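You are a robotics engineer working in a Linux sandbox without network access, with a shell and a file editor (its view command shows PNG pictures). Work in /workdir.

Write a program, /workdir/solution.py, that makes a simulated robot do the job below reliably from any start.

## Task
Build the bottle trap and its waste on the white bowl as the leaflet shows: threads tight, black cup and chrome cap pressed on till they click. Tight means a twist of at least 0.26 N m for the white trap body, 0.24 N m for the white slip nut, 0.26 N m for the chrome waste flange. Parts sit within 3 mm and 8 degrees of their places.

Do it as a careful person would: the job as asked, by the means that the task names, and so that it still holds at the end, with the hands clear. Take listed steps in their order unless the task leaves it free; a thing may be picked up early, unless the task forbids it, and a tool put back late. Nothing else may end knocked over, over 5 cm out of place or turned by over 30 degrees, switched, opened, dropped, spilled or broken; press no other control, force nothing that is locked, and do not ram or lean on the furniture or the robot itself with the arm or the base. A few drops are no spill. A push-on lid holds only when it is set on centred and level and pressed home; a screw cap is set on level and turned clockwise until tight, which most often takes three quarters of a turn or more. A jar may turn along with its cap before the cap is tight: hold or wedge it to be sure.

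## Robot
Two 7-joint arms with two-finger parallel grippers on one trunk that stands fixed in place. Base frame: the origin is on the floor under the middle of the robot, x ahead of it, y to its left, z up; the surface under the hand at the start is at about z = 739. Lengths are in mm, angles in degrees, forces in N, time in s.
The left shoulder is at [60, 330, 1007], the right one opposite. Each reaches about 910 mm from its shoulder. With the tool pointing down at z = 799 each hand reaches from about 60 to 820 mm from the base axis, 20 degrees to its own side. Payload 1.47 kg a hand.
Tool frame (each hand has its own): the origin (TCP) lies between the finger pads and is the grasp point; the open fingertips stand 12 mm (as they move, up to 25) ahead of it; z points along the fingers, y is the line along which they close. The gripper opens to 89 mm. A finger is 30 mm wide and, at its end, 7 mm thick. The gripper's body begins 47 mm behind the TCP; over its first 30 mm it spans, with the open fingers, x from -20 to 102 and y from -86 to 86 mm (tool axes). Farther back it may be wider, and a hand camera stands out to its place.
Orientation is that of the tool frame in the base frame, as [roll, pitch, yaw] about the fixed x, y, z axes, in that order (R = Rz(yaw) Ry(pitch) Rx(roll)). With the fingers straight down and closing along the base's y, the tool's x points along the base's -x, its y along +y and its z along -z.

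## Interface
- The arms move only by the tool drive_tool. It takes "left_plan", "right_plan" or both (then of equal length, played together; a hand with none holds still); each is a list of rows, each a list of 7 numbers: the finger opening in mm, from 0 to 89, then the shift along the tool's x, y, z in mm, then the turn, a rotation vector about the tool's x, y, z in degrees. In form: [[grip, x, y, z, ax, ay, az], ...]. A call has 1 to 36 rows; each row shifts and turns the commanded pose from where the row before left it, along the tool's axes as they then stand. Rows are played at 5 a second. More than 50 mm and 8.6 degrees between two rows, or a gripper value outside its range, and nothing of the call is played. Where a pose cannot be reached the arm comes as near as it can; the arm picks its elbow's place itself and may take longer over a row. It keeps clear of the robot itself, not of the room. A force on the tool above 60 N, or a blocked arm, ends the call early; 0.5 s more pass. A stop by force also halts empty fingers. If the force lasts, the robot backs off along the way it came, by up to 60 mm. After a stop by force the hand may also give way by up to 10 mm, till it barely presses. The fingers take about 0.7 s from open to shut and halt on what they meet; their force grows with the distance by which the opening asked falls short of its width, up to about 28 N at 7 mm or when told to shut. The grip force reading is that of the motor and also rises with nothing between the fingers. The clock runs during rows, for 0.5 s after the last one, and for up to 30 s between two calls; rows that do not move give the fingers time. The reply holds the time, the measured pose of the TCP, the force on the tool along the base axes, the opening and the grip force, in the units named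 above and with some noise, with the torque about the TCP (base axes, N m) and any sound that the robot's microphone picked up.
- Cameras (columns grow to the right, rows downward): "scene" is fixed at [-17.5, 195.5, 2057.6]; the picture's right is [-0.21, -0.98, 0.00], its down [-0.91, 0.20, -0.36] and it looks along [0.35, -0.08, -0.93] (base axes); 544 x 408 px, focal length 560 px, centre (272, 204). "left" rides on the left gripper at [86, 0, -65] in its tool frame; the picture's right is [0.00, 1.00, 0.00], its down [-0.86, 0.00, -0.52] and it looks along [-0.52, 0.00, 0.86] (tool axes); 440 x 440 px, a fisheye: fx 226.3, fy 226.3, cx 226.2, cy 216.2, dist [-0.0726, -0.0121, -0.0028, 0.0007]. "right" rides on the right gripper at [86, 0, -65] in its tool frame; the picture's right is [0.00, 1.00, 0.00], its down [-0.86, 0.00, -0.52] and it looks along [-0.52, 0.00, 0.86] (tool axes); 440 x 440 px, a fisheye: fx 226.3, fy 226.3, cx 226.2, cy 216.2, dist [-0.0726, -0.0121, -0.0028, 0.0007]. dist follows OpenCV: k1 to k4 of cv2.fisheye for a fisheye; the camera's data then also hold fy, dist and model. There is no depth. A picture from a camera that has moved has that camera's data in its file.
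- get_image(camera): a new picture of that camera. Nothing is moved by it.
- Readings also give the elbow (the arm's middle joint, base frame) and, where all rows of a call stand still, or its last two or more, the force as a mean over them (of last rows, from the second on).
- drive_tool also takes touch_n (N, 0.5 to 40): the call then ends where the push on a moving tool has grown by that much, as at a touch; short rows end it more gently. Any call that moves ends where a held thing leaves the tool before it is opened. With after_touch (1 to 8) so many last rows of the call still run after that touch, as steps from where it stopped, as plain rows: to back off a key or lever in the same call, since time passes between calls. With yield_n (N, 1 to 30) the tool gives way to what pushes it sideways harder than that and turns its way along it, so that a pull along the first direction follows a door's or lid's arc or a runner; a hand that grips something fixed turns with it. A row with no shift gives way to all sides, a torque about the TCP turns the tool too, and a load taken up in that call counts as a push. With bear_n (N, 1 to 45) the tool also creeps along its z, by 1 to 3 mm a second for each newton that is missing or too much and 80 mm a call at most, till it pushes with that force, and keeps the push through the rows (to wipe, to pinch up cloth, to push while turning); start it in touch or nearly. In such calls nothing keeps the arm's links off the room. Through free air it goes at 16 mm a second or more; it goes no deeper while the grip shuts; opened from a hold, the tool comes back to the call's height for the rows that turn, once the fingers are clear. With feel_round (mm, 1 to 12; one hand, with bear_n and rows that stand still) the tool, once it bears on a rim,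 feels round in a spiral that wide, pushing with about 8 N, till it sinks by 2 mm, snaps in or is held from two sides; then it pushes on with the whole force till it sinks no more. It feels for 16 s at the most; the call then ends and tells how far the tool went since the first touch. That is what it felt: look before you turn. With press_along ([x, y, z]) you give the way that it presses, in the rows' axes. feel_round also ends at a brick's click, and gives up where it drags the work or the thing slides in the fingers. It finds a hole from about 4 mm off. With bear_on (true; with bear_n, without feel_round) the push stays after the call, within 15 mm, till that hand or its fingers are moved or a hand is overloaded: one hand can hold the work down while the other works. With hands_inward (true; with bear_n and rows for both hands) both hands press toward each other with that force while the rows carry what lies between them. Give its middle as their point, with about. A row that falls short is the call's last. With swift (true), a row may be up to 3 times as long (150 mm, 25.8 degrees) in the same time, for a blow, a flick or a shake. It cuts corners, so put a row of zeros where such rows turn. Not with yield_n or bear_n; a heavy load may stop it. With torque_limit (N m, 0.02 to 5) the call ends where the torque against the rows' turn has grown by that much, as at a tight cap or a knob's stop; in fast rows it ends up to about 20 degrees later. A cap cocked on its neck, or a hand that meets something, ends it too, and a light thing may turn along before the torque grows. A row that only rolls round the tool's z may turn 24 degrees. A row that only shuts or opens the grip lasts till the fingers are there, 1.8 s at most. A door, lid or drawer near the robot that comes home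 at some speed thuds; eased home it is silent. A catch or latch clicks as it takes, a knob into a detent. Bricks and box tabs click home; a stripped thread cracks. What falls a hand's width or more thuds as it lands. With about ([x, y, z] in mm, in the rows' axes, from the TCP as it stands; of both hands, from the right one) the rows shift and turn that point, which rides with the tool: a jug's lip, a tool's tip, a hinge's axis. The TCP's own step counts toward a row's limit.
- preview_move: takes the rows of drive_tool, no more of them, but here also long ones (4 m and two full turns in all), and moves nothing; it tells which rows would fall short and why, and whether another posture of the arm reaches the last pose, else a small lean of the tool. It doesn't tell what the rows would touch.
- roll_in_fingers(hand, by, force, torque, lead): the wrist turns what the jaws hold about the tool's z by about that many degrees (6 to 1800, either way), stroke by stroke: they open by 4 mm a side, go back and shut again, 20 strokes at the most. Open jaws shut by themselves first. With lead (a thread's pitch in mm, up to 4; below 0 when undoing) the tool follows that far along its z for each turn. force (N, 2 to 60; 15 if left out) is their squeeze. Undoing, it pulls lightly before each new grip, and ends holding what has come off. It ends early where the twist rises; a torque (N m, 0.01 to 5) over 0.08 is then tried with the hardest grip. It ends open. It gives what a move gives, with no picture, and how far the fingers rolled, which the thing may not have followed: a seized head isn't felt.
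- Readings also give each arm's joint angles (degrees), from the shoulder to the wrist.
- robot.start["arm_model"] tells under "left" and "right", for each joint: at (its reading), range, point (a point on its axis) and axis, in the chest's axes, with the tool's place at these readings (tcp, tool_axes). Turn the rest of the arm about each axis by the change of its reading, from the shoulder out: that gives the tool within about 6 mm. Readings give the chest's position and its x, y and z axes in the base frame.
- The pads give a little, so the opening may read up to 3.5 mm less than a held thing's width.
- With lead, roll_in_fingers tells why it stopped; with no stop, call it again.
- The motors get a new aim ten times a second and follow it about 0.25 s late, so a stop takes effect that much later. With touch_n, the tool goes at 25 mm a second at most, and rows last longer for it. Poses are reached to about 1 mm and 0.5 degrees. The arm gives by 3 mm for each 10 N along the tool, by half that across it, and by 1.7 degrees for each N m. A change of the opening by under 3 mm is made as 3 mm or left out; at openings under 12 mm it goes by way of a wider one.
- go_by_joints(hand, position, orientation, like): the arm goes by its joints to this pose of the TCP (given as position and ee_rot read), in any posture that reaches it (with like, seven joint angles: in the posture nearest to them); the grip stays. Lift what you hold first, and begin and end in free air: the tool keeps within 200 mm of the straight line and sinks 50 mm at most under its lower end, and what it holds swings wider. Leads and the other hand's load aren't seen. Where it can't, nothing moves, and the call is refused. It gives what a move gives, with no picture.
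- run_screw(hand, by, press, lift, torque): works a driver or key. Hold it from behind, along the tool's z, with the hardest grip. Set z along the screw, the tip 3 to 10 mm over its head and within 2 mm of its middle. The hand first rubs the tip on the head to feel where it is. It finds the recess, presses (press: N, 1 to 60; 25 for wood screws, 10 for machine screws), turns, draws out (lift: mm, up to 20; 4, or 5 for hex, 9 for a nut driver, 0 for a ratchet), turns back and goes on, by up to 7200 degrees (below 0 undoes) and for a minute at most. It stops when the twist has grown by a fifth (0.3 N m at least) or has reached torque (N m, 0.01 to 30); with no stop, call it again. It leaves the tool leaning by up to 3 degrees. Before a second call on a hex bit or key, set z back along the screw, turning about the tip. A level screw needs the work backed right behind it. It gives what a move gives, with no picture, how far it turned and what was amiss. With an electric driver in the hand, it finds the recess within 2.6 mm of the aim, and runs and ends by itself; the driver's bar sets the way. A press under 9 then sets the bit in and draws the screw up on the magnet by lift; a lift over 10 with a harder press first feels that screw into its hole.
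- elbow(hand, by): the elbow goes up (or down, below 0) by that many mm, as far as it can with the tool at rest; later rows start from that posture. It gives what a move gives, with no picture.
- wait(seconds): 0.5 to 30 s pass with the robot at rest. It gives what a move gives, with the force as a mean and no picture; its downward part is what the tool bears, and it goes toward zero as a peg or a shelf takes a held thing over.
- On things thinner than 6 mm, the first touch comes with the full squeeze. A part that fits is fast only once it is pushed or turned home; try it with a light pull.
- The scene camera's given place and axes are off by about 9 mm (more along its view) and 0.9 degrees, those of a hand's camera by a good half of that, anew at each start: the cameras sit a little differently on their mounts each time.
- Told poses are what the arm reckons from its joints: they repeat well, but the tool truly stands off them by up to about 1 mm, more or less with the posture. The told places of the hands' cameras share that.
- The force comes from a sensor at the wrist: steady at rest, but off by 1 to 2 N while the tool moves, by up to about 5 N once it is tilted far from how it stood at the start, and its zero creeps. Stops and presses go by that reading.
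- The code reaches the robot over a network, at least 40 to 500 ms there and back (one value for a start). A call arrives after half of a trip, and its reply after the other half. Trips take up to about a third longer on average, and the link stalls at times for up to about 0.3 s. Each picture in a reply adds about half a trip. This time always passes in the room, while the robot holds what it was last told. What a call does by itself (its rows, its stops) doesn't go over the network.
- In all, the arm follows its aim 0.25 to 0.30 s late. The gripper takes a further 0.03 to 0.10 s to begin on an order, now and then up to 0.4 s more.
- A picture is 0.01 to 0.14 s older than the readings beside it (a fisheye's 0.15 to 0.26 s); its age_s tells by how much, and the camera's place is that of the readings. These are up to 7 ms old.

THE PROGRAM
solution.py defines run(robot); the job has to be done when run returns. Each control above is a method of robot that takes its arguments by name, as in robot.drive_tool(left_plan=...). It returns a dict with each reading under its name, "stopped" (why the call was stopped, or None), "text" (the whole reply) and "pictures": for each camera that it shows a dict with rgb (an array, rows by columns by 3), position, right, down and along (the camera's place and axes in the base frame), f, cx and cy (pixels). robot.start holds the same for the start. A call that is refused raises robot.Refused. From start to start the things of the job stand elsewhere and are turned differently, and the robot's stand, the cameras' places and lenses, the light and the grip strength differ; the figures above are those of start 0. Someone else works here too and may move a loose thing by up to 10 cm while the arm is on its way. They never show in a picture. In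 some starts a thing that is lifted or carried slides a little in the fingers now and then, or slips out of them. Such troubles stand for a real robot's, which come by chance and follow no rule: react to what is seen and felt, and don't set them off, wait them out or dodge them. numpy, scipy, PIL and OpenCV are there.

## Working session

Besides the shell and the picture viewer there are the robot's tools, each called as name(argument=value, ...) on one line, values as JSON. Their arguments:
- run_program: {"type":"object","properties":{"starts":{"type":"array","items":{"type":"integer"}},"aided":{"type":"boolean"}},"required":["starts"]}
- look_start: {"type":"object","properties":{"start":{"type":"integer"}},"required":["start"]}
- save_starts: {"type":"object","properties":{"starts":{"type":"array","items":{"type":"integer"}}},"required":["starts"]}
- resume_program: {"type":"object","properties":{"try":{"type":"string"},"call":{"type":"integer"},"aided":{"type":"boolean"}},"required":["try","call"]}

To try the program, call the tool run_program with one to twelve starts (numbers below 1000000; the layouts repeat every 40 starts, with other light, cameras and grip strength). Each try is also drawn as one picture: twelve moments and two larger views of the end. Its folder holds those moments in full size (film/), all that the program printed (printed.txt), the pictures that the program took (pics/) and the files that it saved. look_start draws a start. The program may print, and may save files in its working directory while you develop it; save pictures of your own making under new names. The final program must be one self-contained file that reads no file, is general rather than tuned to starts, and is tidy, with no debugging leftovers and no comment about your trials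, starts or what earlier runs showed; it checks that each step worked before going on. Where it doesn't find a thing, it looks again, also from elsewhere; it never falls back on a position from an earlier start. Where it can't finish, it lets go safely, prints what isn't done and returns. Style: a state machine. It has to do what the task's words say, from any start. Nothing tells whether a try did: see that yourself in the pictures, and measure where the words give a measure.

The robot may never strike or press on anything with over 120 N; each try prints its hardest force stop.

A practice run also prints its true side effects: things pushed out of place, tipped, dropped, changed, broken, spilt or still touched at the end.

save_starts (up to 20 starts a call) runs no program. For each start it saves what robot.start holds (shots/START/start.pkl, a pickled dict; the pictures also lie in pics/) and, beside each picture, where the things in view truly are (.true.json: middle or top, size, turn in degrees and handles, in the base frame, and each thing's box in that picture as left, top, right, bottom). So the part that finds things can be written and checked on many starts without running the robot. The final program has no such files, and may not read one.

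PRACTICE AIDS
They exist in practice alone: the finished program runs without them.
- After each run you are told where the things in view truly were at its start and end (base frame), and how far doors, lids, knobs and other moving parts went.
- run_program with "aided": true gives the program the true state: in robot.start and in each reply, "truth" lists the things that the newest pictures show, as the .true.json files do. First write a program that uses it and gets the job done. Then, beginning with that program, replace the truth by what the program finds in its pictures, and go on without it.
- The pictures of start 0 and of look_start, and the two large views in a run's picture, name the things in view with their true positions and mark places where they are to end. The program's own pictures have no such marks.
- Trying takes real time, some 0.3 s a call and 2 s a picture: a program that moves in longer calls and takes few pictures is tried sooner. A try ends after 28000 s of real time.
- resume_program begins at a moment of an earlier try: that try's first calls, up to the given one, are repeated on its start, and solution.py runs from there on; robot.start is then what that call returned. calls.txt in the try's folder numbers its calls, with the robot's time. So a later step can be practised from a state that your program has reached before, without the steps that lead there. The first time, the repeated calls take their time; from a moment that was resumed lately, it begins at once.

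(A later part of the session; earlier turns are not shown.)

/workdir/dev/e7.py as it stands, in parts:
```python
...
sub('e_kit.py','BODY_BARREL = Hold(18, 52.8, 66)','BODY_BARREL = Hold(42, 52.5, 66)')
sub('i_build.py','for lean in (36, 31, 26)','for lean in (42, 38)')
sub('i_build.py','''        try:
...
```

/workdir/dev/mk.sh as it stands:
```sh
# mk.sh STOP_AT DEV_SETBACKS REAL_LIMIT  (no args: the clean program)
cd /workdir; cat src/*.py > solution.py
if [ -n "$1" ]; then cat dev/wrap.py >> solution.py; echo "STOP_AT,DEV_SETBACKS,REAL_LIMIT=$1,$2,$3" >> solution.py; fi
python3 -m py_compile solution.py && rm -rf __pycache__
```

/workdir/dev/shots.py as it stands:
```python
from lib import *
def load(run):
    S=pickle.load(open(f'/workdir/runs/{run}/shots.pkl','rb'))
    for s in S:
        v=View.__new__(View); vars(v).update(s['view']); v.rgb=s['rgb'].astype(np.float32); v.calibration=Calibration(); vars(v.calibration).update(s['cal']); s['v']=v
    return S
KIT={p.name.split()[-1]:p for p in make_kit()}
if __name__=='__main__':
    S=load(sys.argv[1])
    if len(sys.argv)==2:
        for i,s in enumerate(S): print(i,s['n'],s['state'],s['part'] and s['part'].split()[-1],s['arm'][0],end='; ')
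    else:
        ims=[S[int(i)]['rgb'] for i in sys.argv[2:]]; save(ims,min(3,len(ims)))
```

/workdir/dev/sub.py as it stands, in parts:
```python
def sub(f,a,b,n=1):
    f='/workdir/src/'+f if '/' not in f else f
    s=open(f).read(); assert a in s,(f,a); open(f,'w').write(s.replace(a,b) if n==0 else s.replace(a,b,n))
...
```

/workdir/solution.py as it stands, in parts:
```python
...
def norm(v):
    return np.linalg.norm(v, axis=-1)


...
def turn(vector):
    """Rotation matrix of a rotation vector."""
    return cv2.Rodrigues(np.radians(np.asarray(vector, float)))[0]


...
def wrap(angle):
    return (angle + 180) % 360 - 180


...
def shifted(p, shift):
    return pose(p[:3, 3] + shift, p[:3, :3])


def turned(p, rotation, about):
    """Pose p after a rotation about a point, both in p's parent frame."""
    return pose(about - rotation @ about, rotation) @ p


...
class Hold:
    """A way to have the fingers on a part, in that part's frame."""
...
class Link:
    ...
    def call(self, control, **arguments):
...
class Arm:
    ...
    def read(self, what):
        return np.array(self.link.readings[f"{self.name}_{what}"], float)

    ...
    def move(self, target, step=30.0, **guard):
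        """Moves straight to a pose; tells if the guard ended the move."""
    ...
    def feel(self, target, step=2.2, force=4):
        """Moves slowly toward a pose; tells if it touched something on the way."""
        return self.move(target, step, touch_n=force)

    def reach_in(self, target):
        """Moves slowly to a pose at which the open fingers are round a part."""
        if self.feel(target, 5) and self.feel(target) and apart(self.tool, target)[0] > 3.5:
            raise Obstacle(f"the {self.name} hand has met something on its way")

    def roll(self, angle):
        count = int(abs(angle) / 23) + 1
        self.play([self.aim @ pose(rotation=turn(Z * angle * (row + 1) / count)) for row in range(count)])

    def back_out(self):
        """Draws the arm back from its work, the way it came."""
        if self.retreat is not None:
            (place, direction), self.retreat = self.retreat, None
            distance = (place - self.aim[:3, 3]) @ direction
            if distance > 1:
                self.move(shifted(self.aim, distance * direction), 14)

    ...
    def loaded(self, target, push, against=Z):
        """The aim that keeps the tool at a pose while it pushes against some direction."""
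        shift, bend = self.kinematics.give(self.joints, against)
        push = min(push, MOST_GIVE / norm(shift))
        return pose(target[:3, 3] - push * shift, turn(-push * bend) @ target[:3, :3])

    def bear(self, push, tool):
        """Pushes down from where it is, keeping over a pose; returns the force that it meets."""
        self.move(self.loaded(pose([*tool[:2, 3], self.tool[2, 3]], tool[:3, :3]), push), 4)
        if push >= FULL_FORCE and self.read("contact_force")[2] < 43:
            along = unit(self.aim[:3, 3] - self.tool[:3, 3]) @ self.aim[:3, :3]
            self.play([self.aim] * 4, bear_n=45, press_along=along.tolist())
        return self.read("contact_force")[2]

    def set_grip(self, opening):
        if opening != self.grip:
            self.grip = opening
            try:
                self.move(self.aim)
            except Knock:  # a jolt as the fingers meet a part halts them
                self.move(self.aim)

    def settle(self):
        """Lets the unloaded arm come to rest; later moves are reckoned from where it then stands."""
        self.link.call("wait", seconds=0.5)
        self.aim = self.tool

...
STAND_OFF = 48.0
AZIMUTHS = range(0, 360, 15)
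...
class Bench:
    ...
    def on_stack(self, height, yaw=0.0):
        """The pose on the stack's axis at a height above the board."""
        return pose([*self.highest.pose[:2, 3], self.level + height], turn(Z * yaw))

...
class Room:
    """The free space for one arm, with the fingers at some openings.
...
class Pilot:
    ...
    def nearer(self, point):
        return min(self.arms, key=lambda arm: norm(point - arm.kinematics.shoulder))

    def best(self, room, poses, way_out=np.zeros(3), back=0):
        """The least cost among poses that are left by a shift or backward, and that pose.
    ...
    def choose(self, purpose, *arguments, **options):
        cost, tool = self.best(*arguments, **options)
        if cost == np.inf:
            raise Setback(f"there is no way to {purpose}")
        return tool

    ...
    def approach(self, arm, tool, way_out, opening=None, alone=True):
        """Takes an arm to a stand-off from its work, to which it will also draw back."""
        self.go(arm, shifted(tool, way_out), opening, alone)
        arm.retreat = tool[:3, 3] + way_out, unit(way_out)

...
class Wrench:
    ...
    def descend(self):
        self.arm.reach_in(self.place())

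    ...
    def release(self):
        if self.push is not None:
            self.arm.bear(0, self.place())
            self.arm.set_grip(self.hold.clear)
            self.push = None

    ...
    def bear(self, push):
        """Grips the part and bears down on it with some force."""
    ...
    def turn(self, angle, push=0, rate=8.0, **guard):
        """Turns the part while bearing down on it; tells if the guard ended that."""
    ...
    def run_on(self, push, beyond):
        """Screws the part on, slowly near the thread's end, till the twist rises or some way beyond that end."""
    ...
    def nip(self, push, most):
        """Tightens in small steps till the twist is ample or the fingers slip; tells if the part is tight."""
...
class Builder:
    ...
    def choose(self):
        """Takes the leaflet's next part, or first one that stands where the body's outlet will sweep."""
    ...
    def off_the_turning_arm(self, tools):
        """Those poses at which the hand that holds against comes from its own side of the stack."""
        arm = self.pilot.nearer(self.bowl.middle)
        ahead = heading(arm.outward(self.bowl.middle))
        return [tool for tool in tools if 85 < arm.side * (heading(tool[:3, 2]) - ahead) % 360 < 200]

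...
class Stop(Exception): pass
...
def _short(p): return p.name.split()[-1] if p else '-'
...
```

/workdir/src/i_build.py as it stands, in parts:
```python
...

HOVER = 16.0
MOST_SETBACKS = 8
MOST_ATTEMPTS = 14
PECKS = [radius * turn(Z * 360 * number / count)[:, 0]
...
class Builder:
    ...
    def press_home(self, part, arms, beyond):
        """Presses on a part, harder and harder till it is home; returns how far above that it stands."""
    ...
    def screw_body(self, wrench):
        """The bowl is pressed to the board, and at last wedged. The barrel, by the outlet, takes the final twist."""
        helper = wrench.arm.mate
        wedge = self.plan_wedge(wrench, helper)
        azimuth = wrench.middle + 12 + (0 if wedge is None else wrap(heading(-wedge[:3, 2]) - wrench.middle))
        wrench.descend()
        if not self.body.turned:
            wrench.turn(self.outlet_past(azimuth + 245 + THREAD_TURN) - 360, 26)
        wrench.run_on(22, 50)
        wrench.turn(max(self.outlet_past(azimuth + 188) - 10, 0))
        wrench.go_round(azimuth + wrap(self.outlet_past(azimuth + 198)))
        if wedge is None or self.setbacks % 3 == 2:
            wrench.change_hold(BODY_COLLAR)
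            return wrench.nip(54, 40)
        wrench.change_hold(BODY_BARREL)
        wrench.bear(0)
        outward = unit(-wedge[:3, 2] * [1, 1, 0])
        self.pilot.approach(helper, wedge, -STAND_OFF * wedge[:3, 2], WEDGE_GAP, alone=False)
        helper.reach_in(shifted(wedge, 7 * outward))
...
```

resume_program(try="058_start3032", call=477, aided=true)

```text
start 3032: the program ran to its end; ended at 883 s after 61 calls; force stops 0; side effects: none; picture: runs/066_start3032/film.png
truly, at the start (base frame, mm): green bowl seal middle [294.0, -8.0, 745.0], turned -98.0 degrees; grey inlet pipe middle [317.0, 97.0, 788.0], turned -137.0 degrees; blue cone washer middle [378.0, 258.0, 745.0], turned -109.0 degrees; yellow basin gasket middle [312.0, -406.0, 737.0], turned 103.0 degrees; teal hair catcher middle [303.0, -285.0, 763.0], turned -108.0 degrees; white trap body middle [526.0, 280.0, 764.0], turned -38.0 degrees; white slip nut middle [240.0, -134.0, 748.0], turned -104.0 degrees; black waste cup middle [500.0, -120.0, 764.0], turned 65.0 degrees; chrome waste flange middle [393.0, -174.0, 757.0], turned -13.0 degrees; chrome waste cap middle [412.0, -284.0, 750.0], turned 99.0 degrees; white trap bowl middle [448.0, -19.0, 769.0], turned -91.0 degrees; trap parts board middle [403.0, -19.0, 744.0], turned -91.0 degrees; trap leaflet middle [721.0, -38.0, 864.0], turned -85.0 degrees
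truly, at the end (base frame, mm): grey inlet pipe middle [448.0, -21.0, 887.0], turned 86.0 degrees; blue cone washer middle [447.0, -21.0, 870.0], turned 107.0 degrees; yellow basin gasket middle [312.0, -406.0, 737.0], turned 103.0 degrees; teal hair catcher middle [303.0, -286.0, 763.0], turned -108.0 degrees; white trap body middle [447.0, -34.0, 827.0], turned -92.0 degrees; white slip nut middle [447.0, -21.0, 869.0], turned 35.0 degrees; black waste cup middle [500.0, -122.0, 764.0], turned 65.0 degrees; chrome waste flange middle [393.0, -175.0, 757.0], turned -13.0 degrees; chrome waste cap middle [412.0, -286.0, 750.0], turned 98.0 degrees; white trap bowl middle [447.0, -21.0, 769.0], turned -164.0 degrees; trap parts board middle [403.0, -21.0, 744.0], turned -91.0 degrees; trap leaflet middle [721.0, -38.0, 864.0], turned -85.0 degrees
d2.0 F1.0/0.3 M0.09 t1/1/0 820s -1.0
d3.0 F1.4/0.5 M0.13 t1/1/0 824s 0.0
d3.0 F0.6/0.7 M0.10 t1/1/0 828s 0.0
d4.0 F1.4/1.0 M0.05 t1/1/0 832s -1.0
d4.0 F1.2/1.6 M0.16 t1/1/0 837s 0.0
d5.0 F2.0/0.9 M0.07 t1/1/0 841s 0.0
d5.0 F2.0/1.0 M0.05 t1/1/0 846s 0.0
d6.0 F2.5/1.4 M0.14 t1/1/0 850s -1.0
d6.0 F2.8/1.2 M0.10 t1/1/0 854s 0.0
d7.0 F2.6/1.5 M0.08 t2/1/0 859s 0.0
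d8.0 F3.1/1.2 M0.11 t2/1/0 864s 0.0
d9.0 F3.1/2.9 M0.22 t3/1/0 869s 0.0
d10.0 F3.6/2.6 M0.27 t3/2/0 874s 0.0
d12.0 F3.8/2.7 M0.20 t3/2/0 880s 0.0
exp built 5 t=883 real=221
```

```bash
cd /workdir/dev; cat > exp_g.py <<'EOF'
def EXPERIMENT(B,rec):
    pipe=B.bench.kit[3]; P=lambda *a,**k:print(*a,file=sys.__stdout__,**k)
    a=B.pilot.nearer(B.bowl.middle); h=a.mate; B.arm=a; hold=Hold(30,51.2,74,depth=10); ph=Hold(45,31.8,56,depth=10,leans=(-84,))
    room=Room(B.bench,a,(hold.clear,),B.bench.stack); way=Z*60
    tool=B.pilot.choose('test',room,[B.bench.on_stack(B.cup.home)@hold.tool(az,0) for az in AZIMUTHS],way)
    B.pilot.approach(a,tool,way,hold.clear)
    room=Room(B.bench,h,(ph.clear,ph.width),B.bench.stack)
    for lean in (-84,-78):
        c,ht=B.pilot.best(room,B.off_the_turning_arm([B.bench.on_stack(pipe.home)@ph.tool(y,lean) for y in AZIMUTHS]),back=STAND_OFF); P(lean,c)
        if ht is not None: break
    B.pilot.approach(h,ht,-STAND_OFF*ht[:3,2],ph.clear,alone=False); h.reach_in(ht); h.settle()
    Z0={x:(x.read('contact_force'),x.read('wrist_torque')) for x in (a,h)}; h.set_grip(0); t=h.aim; P('gap',h.gap)
    rel=lambda:rec.T[pipe.name]['yaw']-rec.T[B.body.name]['yaw']
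    def state(x):
        F,T=x.read('contact_force')-Z0[x][0],x.read('wrist_torque')-Z0[x][1]
        M=T+np.cross((x.tool[:3,3]-B.bench.on_stack(110 if x is h else 180)[:3,3])/1000,F); return 'F%.1f/%.1f M%.2f/%.2f t%d/%d/%d'%(norm(F[:2]),F[2],norm(M[:2]),M[2],*(rec.T[p.name]['tilt'] for p in (B.body,pipe,B.cup)))+' y%d/%d/%d'%tuple(rec.T[p.name]['yaw'] for p in (B.body,pipe,B.cup))
    def test(tag):
        r0=rel(); h.move(turned(t,turn(Z*6),B.bench.on_stack(0)[:3,3]),2); r1=rel(); h.move(t,2); P(tag,'%.0fs'%rec.t,r1-r0)
        if abs(r1-r0)>2: raise Stop('loose')
    for d in (3,4,4,5,6,7):
        h.move(shifted(t,t[:3,1]*d),2); s=state(h); h.move(t,2); test('pipe d%.1f %s'%(d,s))
    a.reach_in(tool); u=a.aim
    for r in (3,6,9):
        a.set_grip(0); a.roll(r); s=state(a); a.set_grip(hold.clear); a.move(u,2); test('cup r%d %s'%(r,s))
    for d in (1,2,3,4,5):
        a.set_grip(0); a.move(shifted(u,u[:3,1]*d),2); s=state(a); a.move(shifted(u,-u[:3,1]*d),2); a.move(u,2); a.set_grip(hold.clear); test('cup d%.1f %s'%(d,s))
    raise Stop('exp')
EOF
sh mk.sh 12 6 3000; python3 rs.py 058_start3032:536; cat exp_g.py >> ../solution.py
```

```text
058_start3032 choose 893.4
```

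resume_program(try="058_start3032", call=536, aided=true)

```text
start 3032: the program ran to its end; ended at 912 s after 14 calls; force stops 0; side effects: tr pipe is still touched; picture: runs/067_start3032/film.png
truly, at the start (base frame, mm): green bowl seal middle [294.0, -8.0, 745.0], turned -98.0 degrees; grey inlet pipe middle [317.0, 97.0, 788.0], turned -137.0 degrees; blue cone washer middle [378.0, 258.0, 745.0], turned -109.0 degrees; yellow basin gasket middle [312.0, -406.0, 737.0], turned 103.0 degrees; teal hair catcher middle [303.0, -285.0, 763.0], turned -108.0 degrees; white trap body middle [526.0, 280.0, 764.0], turned -38.0 degrees; white slip nut middle [240.0, -134.0, 748.0], turned -104.0 degrees; black waste cup middle [500.0, -120.0, 764.0], turned 65.0 degrees; chrome waste flange middle [393.0, -174.0, 757.0], turned -13.0 degrees; chrome waste cap middle [412.0, -284.0, 750.0], turned 99.0 degrees; white trap bowl middle [448.0, -19.0, 769.0], turned -91.0 degrees; trap parts board middle [403.0, -19.0, 744.0], turned -91.0 degrees; trap leaflet middle [721.0, -38.0, 864.0], turned -85.0 degrees
truly, at the end (base frame, mm): grey inlet pipe middle [447.0, -21.0, 886.0], turned 86.0 degrees; yellow basin gasket middle [312.0, -406.0, 737.0], turned 103.0 degrees; teal hair catcher middle [303.0, -286.0, 763.0], turned -108.0 degrees; white trap body middle [448.0, -35.0, 827.0], turned -90.0 degrees; white slip nut middle [448.0, -21.0, 869.0], turned 36.0 degrees; black waste cup middle [447.0, -21.0, 939.0], turned 110.0 degrees; chrome waste flange middle [393.0, -175.0, 757.0], turned -13.0 degrees; chrome waste cap middle [412.0, -286.0, 750.0], turned 98.0 degrees; white trap bowl middle [448.0, -21.0, 769.0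], turned -163.0 degrees; trap parts board middle [403.0, -20.0, 744.0], turned -91.0 degrees; trap leaflet middle [721.0, -38.0, 864.0], turned -85.0 degrees
-84 1.123864025581776
gap 31.6
pipe d3.0 F1.6/0.6 M0.14/-0.02 t0/0/0 y-91/86/110 908s 0.0
pipe d4.0 F0.8/0.6 M0.06/0.01 t1/0/0 y-91/86/110 912s 6.0
loose built 6 t=912 real=40
```

```bash
cd /workdir/dev; python3 - <<'EOF'
s=open('exp_g.py').read()
s=s[:s.index("        if abs(r1-r0)>2")]+'''        return abs(r1-r0)>2
    for d in (3,4,5,6,7):
        h.move(shifted(t,t[:3,1]*d),2); s=state(h); h.move(t,2)
        if test('pipe d%.1f %s'%(d,s)): break
    h.link.call('wait',seconds=3); test('waited')
    for f in (4,12):
        h.bear(f,t); s=state(h); h.bear(0,t); h.move(t,2); test('pushed '+s)
    for up in (4,15,29,36):
        h.move(shifted(t,Z*up),3); h.feel(t); P('from',up,'stops at %.1f'%(h.tool[2,3]-t[2,3]))
        if h.tool[2,3]>t[2,3]+2.5: break
        test('back')
    raise Stop('exp')
'''
open('exp_h.py','w').write(s)
s=open('exp_f.py').read()
s=s[:s.index("    def test(tag)")]+'''    def test(tag):
        r0=rel(); a.roll(8); r1=rel(); tz=a.read('wrist_torque')[2]; a.roll(-8); P(tag,r1-r0,'Tz%.2f'%tz)
    for f,d in SERIES:
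        u=shifted(t,t[:3,1]*d); a.move(u,2)
        if f: a.bear(f,u)
        test('f%d d%.1f %s'%(f,d,state()))
        if f: a.bear(0,u)
    a.set_grip(hold.clear); a.back_out(); raise Stop('exp')
SERIES=[(0,d) for d in (2,3,4,5,7,9,4,2,0,-2,-4,-6,0)]+[(10,0),(10,1),(10,2),(10,4),(10,6),(0,0)]
'''
open('exp_i.py','w').write(s.replace('def EXPERIMENT','def EXP2')+'''
EXP1=EXPERIMENT
def EXPERIMENT(B,rec): (EXP1 if B.cup in B.bench.stack else EXP2)(B,rec)
''')
EOF
sh mk.sh 12 6 3000; python3 rs.py 058_start3032:536 058_start3032:477; cat exp_h.py exp_i.py >> ../solution.py
```

```text
058_start3032 choose 893.4
058_start3032 choose 811.2
```

resume_program(try="058_start3032", call=536, aided=true)

```text
start 3032: the program ran to its end; ended at 953 s after 43 calls; force stops 0; side effects: tr pipe is still touched; picture: runs/068_start3032/film.png
truly, at the start (base frame, mm): green bowl seal middle [294.0, -8.0, 745.0], turned -98.0 degrees; grey inlet pipe middle [317.0, 97.0, 788.0], turned -137.0 degrees; blue cone washer middle [378.0, 258.0, 745.0], turned -109.0 degrees; yellow basin gasket middle [312.0, -406.0, 737.0], turned 103.0 degrees; teal hair catcher middle [303.0, -285.0, 763.0], turned -108.0 degrees; white trap body middle [526.0, 280.0, 764.0], turned -38.0 degrees; white slip nut middle [240.0, -134.0, 748.0], turned -104.0 degrees; black waste cup middle [500.0, -120.0, 764.0], turned 65.0 degrees; chrome waste flange middle [393.0, -174.0, 757.0], turned -13.0 degrees; chrome waste cap middle [412.0, -284.0, 750.0], turned 99.0 degrees; white trap bowl middle [448.0, -19.0, 769.0], turned -91.0 degrees; trap parts board middle [403.0, -19.0, 744.0], turned -91.0 degrees; trap leaflet middle [721.0, -38.0, 864.0], turned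 -85.0 degrees
truly, at the end (base frame, mm): grey inlet pipe middle [447.0, -21.0, 887.0], turned 86.0 degrees; yellow basin gasket middle [312.0, -406.0, 737.0], turned 103.0 degrees; teal hair catcher middle [303.0, -286.0, 763.0], turned -108.0 degrees; white trap body middle [448.0, -34.0, 827.0], turned -89.0 degrees; white slip nut middle [448.0, -21.0, 869.0], turned 38.0 degrees; black waste cup middle [447.0, -22.0, 939.0], turned 110.0 degrees; chrome waste flange middle [393.0, -175.0, 757.0], turned -13.0 degrees; chrome waste cap middle [412.0, -286.0, 750.0], turned 98.0 degrees; white trap bowl middle [448.0, -21.0, 769.0], turned -161.0 degrees; trap parts board middle [403.0, -20.0, 744.0], turned -91.0 degrees; trap leaflet middle [721.0, -38.0, 864.0], turned -85.0 degrees
-84 1.123864025581776
gap 31.6
pipe d3.0 F1.5/0.3 M0.13/0.00 t0/0/0 y-91/86/110 908s 0.0
pipe d4.0 F2.5/0.9 M0.20/0.01 t1/1/1 y-91/86/110 912s 5.0
waited 917s 5.0
pushed F0.4/2.1 M0.09/-0.02 t0/0/0 y-89/86/109 922s 6.0
pushed F0.4/7.1 M0.07/0.02 t0/0/0 y-89/86/110 927s 6.0
from 4 stops at 0.0
back 931s 6.0
from 15 stops at 0.4
back 936s 6.0
from 29 stops at 0.6
back 944s 6.0
from 36 stops at 0.4
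back 953s 6.0
exp built 6 t=953 real=136
```

resume_program(try="058_start3032", call=477, aided=true)

```text
start 3032: the program ran to its end; ended at 884 s after 72 calls; force stops 0; side effects: none; picture: runs/069_start3032/film.png
truly, at the start (base frame, mm): green bowl seal middle [294.0, -8.0, 745.0], turned -98.0 degrees; grey inlet pipe middle [317.0, 97.0, 788.0], turned -137.0 degrees; blue cone washer middle [378.0, 258.0, 745.0], turned -109.0 degrees; yellow basin gasket middle [312.0, -406.0, 737.0], turned 103.0 degrees; teal hair catcher middle [303.0, -285.0, 763.0], turned -108.0 degrees; white trap body middle [526.0, 280.0, 764.0], turned -38.0 degrees; white slip nut middle [240.0, -134.0, 748.0], turned -104.0 degrees; black waste cup middle [500.0, -120.0, 764.0], turned 65.0 degrees; chrome waste flange middle [393.0, -174.0, 757.0], turned -13.0 degrees; chrome waste cap middle [412.0, -284.0, 750.0], turned 99.0 degrees; white trap bowl middle [448.0, -19.0, 769.0], turned -91.0 degrees; trap parts board middle [403.0, -19.0, 744.0], turned -91.0 degrees; trap leaflet middle [721.0, -38.0, 864.0], turned -85.0 degrees
truly, at the end (base frame, mm): grey inlet pipe middle [448.0, -21.0, 886.0], turned 86.0 degrees; yellow basin gasket middle [312.0, -406.0, 737.0], turned 103.0 degrees; teal hair catcher middle [303.0, -286.0, 763.0], turned -108.0 degrees; white trap body middle [448.0, -34.0, 827.0], turned -86.0 degrees; white slip nut middle [448.0, -21.0, 869.0], turned 40.0 degrees; black waste cup middle [500.0, -122.0, 764.0], turned 65.0 degrees; chrome waste flange middle [393.0, -175.0, 757.0], turned -13.0 degrees; chrome waste cap middle [412.0, -286.0, 750.0], turned 98.0 degrees; white trap bowl middle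 [448.0, -21.0, 769.0], turned -163.0 degrees; trap parts board middle [403.0, -20.0, 744.0], turned -91.0 degrees; trap leaflet middle [721.0, -38.0, 864.0], turned -85.0 degrees
f0 d2.0 F0.6/0.6 M0.02 t0/1/0 0.0 Tz0.00
f0 d3.0 F0.7/0.8 M0.16 t1/1/0 0.0 Tz0.01
f0 d4.0 F1.4/0.7 M0.11 t1/1/0 0.0 Tz0.06
f0 d5.0 F1.6/3.2 M0.07 t1/1/0 0.0 Tz0.06
f0 d7.0 F2.7/3.5 M0.20 t2/1/0 0.0 Tz0.07
f0 d9.0 F3.5/4.0 M0.16 t2/2/0 -1.0 Tz0.07
f0 d4.0 F0.6/2.0 M0.08 t2/1/0 0.0 Tz0.05
f0 d2.0 F0.9/-0.1 M0.14 t1/1/0 1.0 Tz0.01
f0 d0.0 F0.8/-0.3 M0.17 t0/1/0 -1.0 Tz0.01
f0 d-2.0 F2.0/-0.2 M0.25 t1/1/0 1.0 Tz0.02
f0 d-4.0 F2.6/0.6 M0.26 t1/0/0 0.0 Tz0.03
f0 d-6.0 F2.7/2.2 M0.29 t2/1/0 0.0 Tz0.04
f0 d0.0 F0.5/2.2 M0.17 t1/0/0 0.0 Tz0.02
f10 d0.0 F0.2/8.2 M0.17 t0/0/0 -4.0 Tz0.06
f10 d1.0 F0.6/8.2 M0.13 t0/0/0 0.0 Tz0.07
f10 d2.0 F0.5/8.0 M0.09 t0/0/0 1.0 Tz0.11
f10 d4.0 F2.7/8.9 M0.03 t1/1/0 -1.0 Tz0.11
f10 d6.0 F2.8/9.2 M0.16 t1/1/0 -3.0 Tz0.10
f0 d0.0 F1.1/-0.1 M0.11 t0/0/0 0.0 Tz0.01
exp built 5 t=884 real=264
```

```bash
cd /workdir/dev; cp -r ../src ../old/src_1500; cat sub.py; cat > ed.py <<'EOF'
from sub import *
sub('i_build.py','''            wrench.descend()
            wrench.run_on(6, 90)
            is_tight = wrench.nip(4, 90)
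            wrench.release()
        finally:
''','''            if self.part is not self.nut:
                helper.move(helper.loaded(shifted(tool, Z * HANG), 3, -Z), 2)
                wrench.seat = shifted(wrench.seat, Z * HANG)
            wrench.descend()
            wrench.run_on(6, 90)
            is_tight = wrench.nip(4, 90)
        finally:
            wrench.release()
            helper.move(tool, 2)
''')
sub('i_build.py','HOVER = 16.0\n','HOVER = 16.0\nHANG = 4.0\n')
EOF
python3 ed.py; cat > exp_j.py <<'EOF'
def twist_test(B,rec,tag):
    pipe=B.bench.kit[3]; h=B.pilot.nearer(B.bowl.middle).mate; ph=Hold(45,31.8,56,depth=10)
    room=Room(B.bench,h,(ph.clear,ph.width),B.bench.stack)
    for lean in (-84,-78):
        c,t=B.pilot.best(room,[B.bench.on_stack(pipe.home)@ph.tool(y,lean) for y in AZIMUTHS],back=STAND_OFF)
        if t is not None: break
    else: return print('TEST',tag,'impossible',file=sys.__stdout__)
    B.pilot.approach(h,t,-STAND_OFF*t[:3,2],ph.clear); h.reach_in(t); h.set_grip(0)
    rel=lambda:rec.T[pipe.name]['yaw']-rec.T[B.body.name]['yaw']
    r0=rel(); h.move(turned(t,turn(Z*6),B.bench.on_stack(0)[:3,3]),2); r=wrap(rel()-r0); h.move(t,2); h.set_grip(ph.clear); h.back_out()
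    print('TEST',tag,rec.n,'LOOSE' if abs(r)>2 else 'fast',r,file=sys.__stdout__); return abs(r)>2
def EXPERIMENT(B,rec):
    P=lambda *a,**k:print(*a,file=sys.__stdout__,**k)
    a=B.pilot.nearer(B.bowl.middle); h=a.mate; Z0={}; call=B.link.call; pipe=B.bench.kit[3]
    def spy(control,**kw):
        r=call(control,**kw)
        if B.state=='screw':
            for x in (a,h):
                if x.gap>65: Z0[x]=x.read('contact_force'),x.read('wrist_torque')
            if h.gap<65 and len(Z0)==2:
                F=sum(x.read('contact_force')-Z0[x][0] for x in (a,h))
                M=sum(x.read('wrist_torque')-Z0[x][1]+np.cross((x.tool[:3,3]-B.bench.on_stack(110)[:3,3])/1000,x.read('contact_force')-Z0[x][0]) for x in (a,h))
                P('%d:%.0f,%.0f,z%.0f/%.0f'%(rec.n,F[2],100*norm(M[:2]),rec.T[B.body.name]['foot_top_z'][0]-B.bench.level-44,rec.T[pipe.name]['foot_top_z'][0]-B.bench.level-98),end=' ')
        return r
    B.link.call=spy
    ch=B.choose
    def choose():
        if len(B.bench.stack)>8 and twist_test(B,rec,_short(B.part)): raise Stop('loose')
        if not B.bench.loose:
            for f in (28,38,47,47):
                B.part.forces=(18,f); B.link.clicks=0; B.press_home(B.part,B.pilot.arms,5)
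                if twist_test(B,rec,'press %d'%f): raise Stop('loose')
        return ch()
    B.choose=choose
EOF
sh mk.sh 12 6 3000; python3 rs.py 058_start3032:594; cat exp_j.py >> ../solution.py
```

```text
def sub(f,a,b,n=1):
    f='/workdir/src/'+f if '/' not in f else f
    s=open(f).read(); assert a in s,(f,a); open(f,'w').write(s.replace(a,b) if n==0 else s.replace(a,b,n))
def cut(f,a,b,new):
    "replaces from a up to (not including) b"
    f='/workdir/src/'+f
    s=open(f).read(); i=s.index(a); j=s.index(b,i+1) if b else len(s); open(f,'w').write(s[:i]+new+s[j:])
058_start3032 screw 982.8
```

resume_program(try="058_start3032", call=594, aided=true)

```text
start 3032: the program ran to its end; ended at 1178 s after 120 calls; force stops 0; side effects: none; picture: runs/070_start3032/film.png
truly, at the start (base frame, mm): green bowl seal middle [294.0, -8.0, 745.0], turned -98.0 degrees; grey inlet pipe middle [317.0, 97.0, 788.0], turned -137.0 degrees; blue cone washer middle [378.0, 258.0, 745.0], turned -109.0 degrees; yellow basin gasket middle [312.0, -406.0, 737.0], turned 103.0 degrees; teal hair catcher middle [303.0, -285.0, 763.0], turned -108.0 degrees; white trap body middle [526.0, 280.0, 764.0], turned -38.0 degrees; white slip nut middle [240.0, -134.0, 748.0], turned -104.0 degrees; black waste cup middle [500.0, -120.0, 764.0], turned 65.0 degrees; chrome waste flange middle [393.0, -174.0, 757.0], turned -13.0 degrees; chrome waste cap middle [412.0, -284.0, 750.0], turned 99.0 degrees; white trap bowl middle [448.0, -19.0, 769.0], turned -91.0 degrees; trap parts board middle [403.0, -19.0, 744.0], turned -91.0 degrees; trap leaflet middle [721.0, -38.0, 864.0], turned -85.0 degrees
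truly, at the end (base frame, mm): green bowl seal middle [447.0, -21.0, 795.0], turned -154.0 degrees; grey inlet pipe middle [447.0, -21.0, 886.0], turned 79.0 degrees; blue cone washer middle [447.0, -21.0, 870.0], turned 108.0 degrees; yellow basin gasket middle [446.0, -22.0, 963.0], turned 139.0 degrees; teal hair catcher middle [303.0, -286.0, 763.0], turned -108.0 degrees; white trap body middle [447.0, -35.0, 827.0], turned -91.0 degrees; white slip nut middle [447.0, -21.0, 869.0], turned 36.0 degrees; black waste cup middle [447.0, -21.0, 939.0], turned 103.0 degrees; chrome waste flange middle [447.0, -21.0, 959.0], turned -46.0 degrees; chrome waste cap middle [412.0, -286.0, 750.0], turned 98.0 degrees; white trap bowl middle [447.0, -21.0, 769.0], turned -163.0 degrees; trap parts board middle [403.0, -20.0, 744.0], turned -91.0 degrees; trap leaflet middle [721.0, -38.0, 864.0], turned -85.0 degrees
600:0,1,z-0/-0 601:-2,5,z5/5 602:-2,3,z4/5 603:-2,16,z5/5 604:-3,4,z3/3 605:-2,23,z4/4 606:-2,14,z5/5 607:-2,1,z5/5 608:-2,3,z5/5 609:-2,5,z5/5 610:-2,18,z3/3 611:-2,8,z4/4 612:-2,3,z5/5 613:-2,5,z5/5 614:-2,4,z5/5 615:-2,11,z5/5 616:-2,8,z3/4 617:-2,12,z3/4 618:-2,10,z4/4 619:-2,2,z5/5 620:-2,5,z5/5 621:-2,10,z4/5 622:-2,6,z4/4 623:-1,6,z-0/5 624:-1,17,z-0/4 625:-1,5,z-1/4 626:-1,5,z-1/4 627:-1,12,z-1/4 628:-1,9,z-0/4 629:-1,15,z-1/4 630:-1,1,z-1/4 631:-1,7,z-0/4 632:-1,4,z-0/4 633:-1,4,z-1/4 634:-1,14,z-0/4 635:-1,7,z-0/4 636:-1,13,z-0/4 637:-2,12,z-0/4 638:-1,14,z-1/4 639:-1,2,z-0/4 640:-1,15,z-0/4 641:-2,9,z-0/4 642:-1,7,z-0/4 643:-1,10,z-0/4 644:-1,8,z-0/4 645:-1,11,z-0/4 646:-1,9,z-0/4 647:-1,6,z-0/4 648:-1,10,z-0/4 649:-1,10,z-0/4 650:-1,22,z-1/4 651:-1,11,z-0/4 652:-1,1,z-0/4 653:-1,5,z-0/4 654:-1,10,z-0/4 655:-2,11,z-0/4 656:-1,4,z-0/5 657:0,9,z-0/-0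 671:0,3,z-0/-0 672:-1,2,z-0/5 673:-1,3,z-0/4 674:-2,7,z-0/5 675:-2,7,z-0/3 676:-2,1,z-0/4 677:-2,9,z-1/4 678:-2,1,z-1/2 679:-2,10,z-1/2 680:-2,9,z-0/2 681:-2,8,z-0/2 682:-2,2,z-1/2 683:-2,4,z-1/2 684:-2,1,z-1/2 685:-2,1,z-0/2 686:-2,11,z-1/2 687:-2,2,z-1/2 688:-2,6,z-1/2 689:-2,6,z-1/2 690:-2,9,z-1/2 691:-2,8,z-1/2 692:-2,9,z-1/3 693:-1,5,z-1/3 694:2,5,z-0/-0 TEST flange 714 LOOSE 6.0
loose built 8 t=1178 real=728 screw(flange)@660: the chrome waste flange doesn't get tight
```

```bash
cd /workdir; ls; ls src old dev | head -150; diff old/src_1500/i_build.py src/i_build.py
```

```text
dev
old
pics
runs
shots
solution.py
src
start0
dev:
allmock.sh
allmock2.sh
cam.py
crop.py
drop.py
e1.py
e10.py
e11.py
e12.py
e13.py
e14.py
e15.py
e16.py
e2.py
e3.py
e4.py
e5.py
e6.py
e7.py
e8.py
e9.py
ed.py
exp1.py
exp_b.py
exp_c.py
exp_d.py
exp_e.py
exp_f.py
exp_g.py
exp_h.py
exp_i.py
exp_j.py
exp_pull.py
leaf0.png
lg.sh
lg2.sh
lib.py
lib0.py
m0.png
mc1.txt
mk.sh
mock.py
mont.py
nip.py
pr.py
replay.py
rs.py
s_body0.pkl
s_body1.pkl
s_body2.pkl
s_body_124.pkl
s_body_164.pkl
s_body_44.pkl
s_body_84.pkl
s_cal.pkl
s_catcher_164.pkl
s_catcher_204.pkl
s_catcher_244.pkl
s_cup_164.pkl
s_cup_204.pkl
s_cup_244.pkl
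s_flange0_164.pkl
s_flange0_244.pkl
s_flange0_284.pkl
s_flange0_44.pkl
s_flange_164.pkl
s_flange_204.pkl
s_flange_244.pkl
s_gasket_164.pkl
s_gasket_204.pkl
s_gasket_244.pkl
s_nut0_164.pkl
s_nut0_204.pkl
s_nut0_244.pkl
s_nut_164.pkl
s_nut_204.pkl
s_nut_244.pkl
s_pipe_124.pkl
s_pipe_164.pkl
s_pipe_204.pkl
s_pipe_244.pkl
s_pipe_44.pkl
s_pipe_84.pkl
s_seal.pkl
s_washer_124.pkl
s_washer_164.pkl
s_washer_44.pkl
s_washer_84.pkl
sc.py
seal.sh
seg.sh
shapes0.py
shots.py
sub.py
t1.py
t10.py
t11.py
t12.py
t13.py
t14.py
t15.py
t16.py
t17.py
t18.py
t19.py
t2.py
t20.py
t21.py
t22.py
t23.py
t24.py
t25.py
t26.py
t27.py
t28.py
t29.py
t3.py
t30.py
t31.py
t32.py
t33.py
t34.py
t4.py
t40.py
t41.py
t42.py
t43.py
t44.py
t45.py
t46.py
t47.py
t48.py
t5.py
t50.py
t51.sh
t52.sh
t53.py
t54.py
t55.py
t56.py
t6.py
t60.py
t7.py
t8.py
t9.py
truth.py
v.png
v2.png
v2.py
3a4
> HANG = 4.0
533a535,537
>             if self.part is not self.nut:
>                 helper.move(helper.loaded(shifted(tool, Z * HANG), 3, -Z), 2)
>                 wrench.seat = shifted(wrench.seat, Z * HANG)
537d540
<             wrench.release()
538a542,543
>             wrench.release()
>             helper.move(tool, 2)
```

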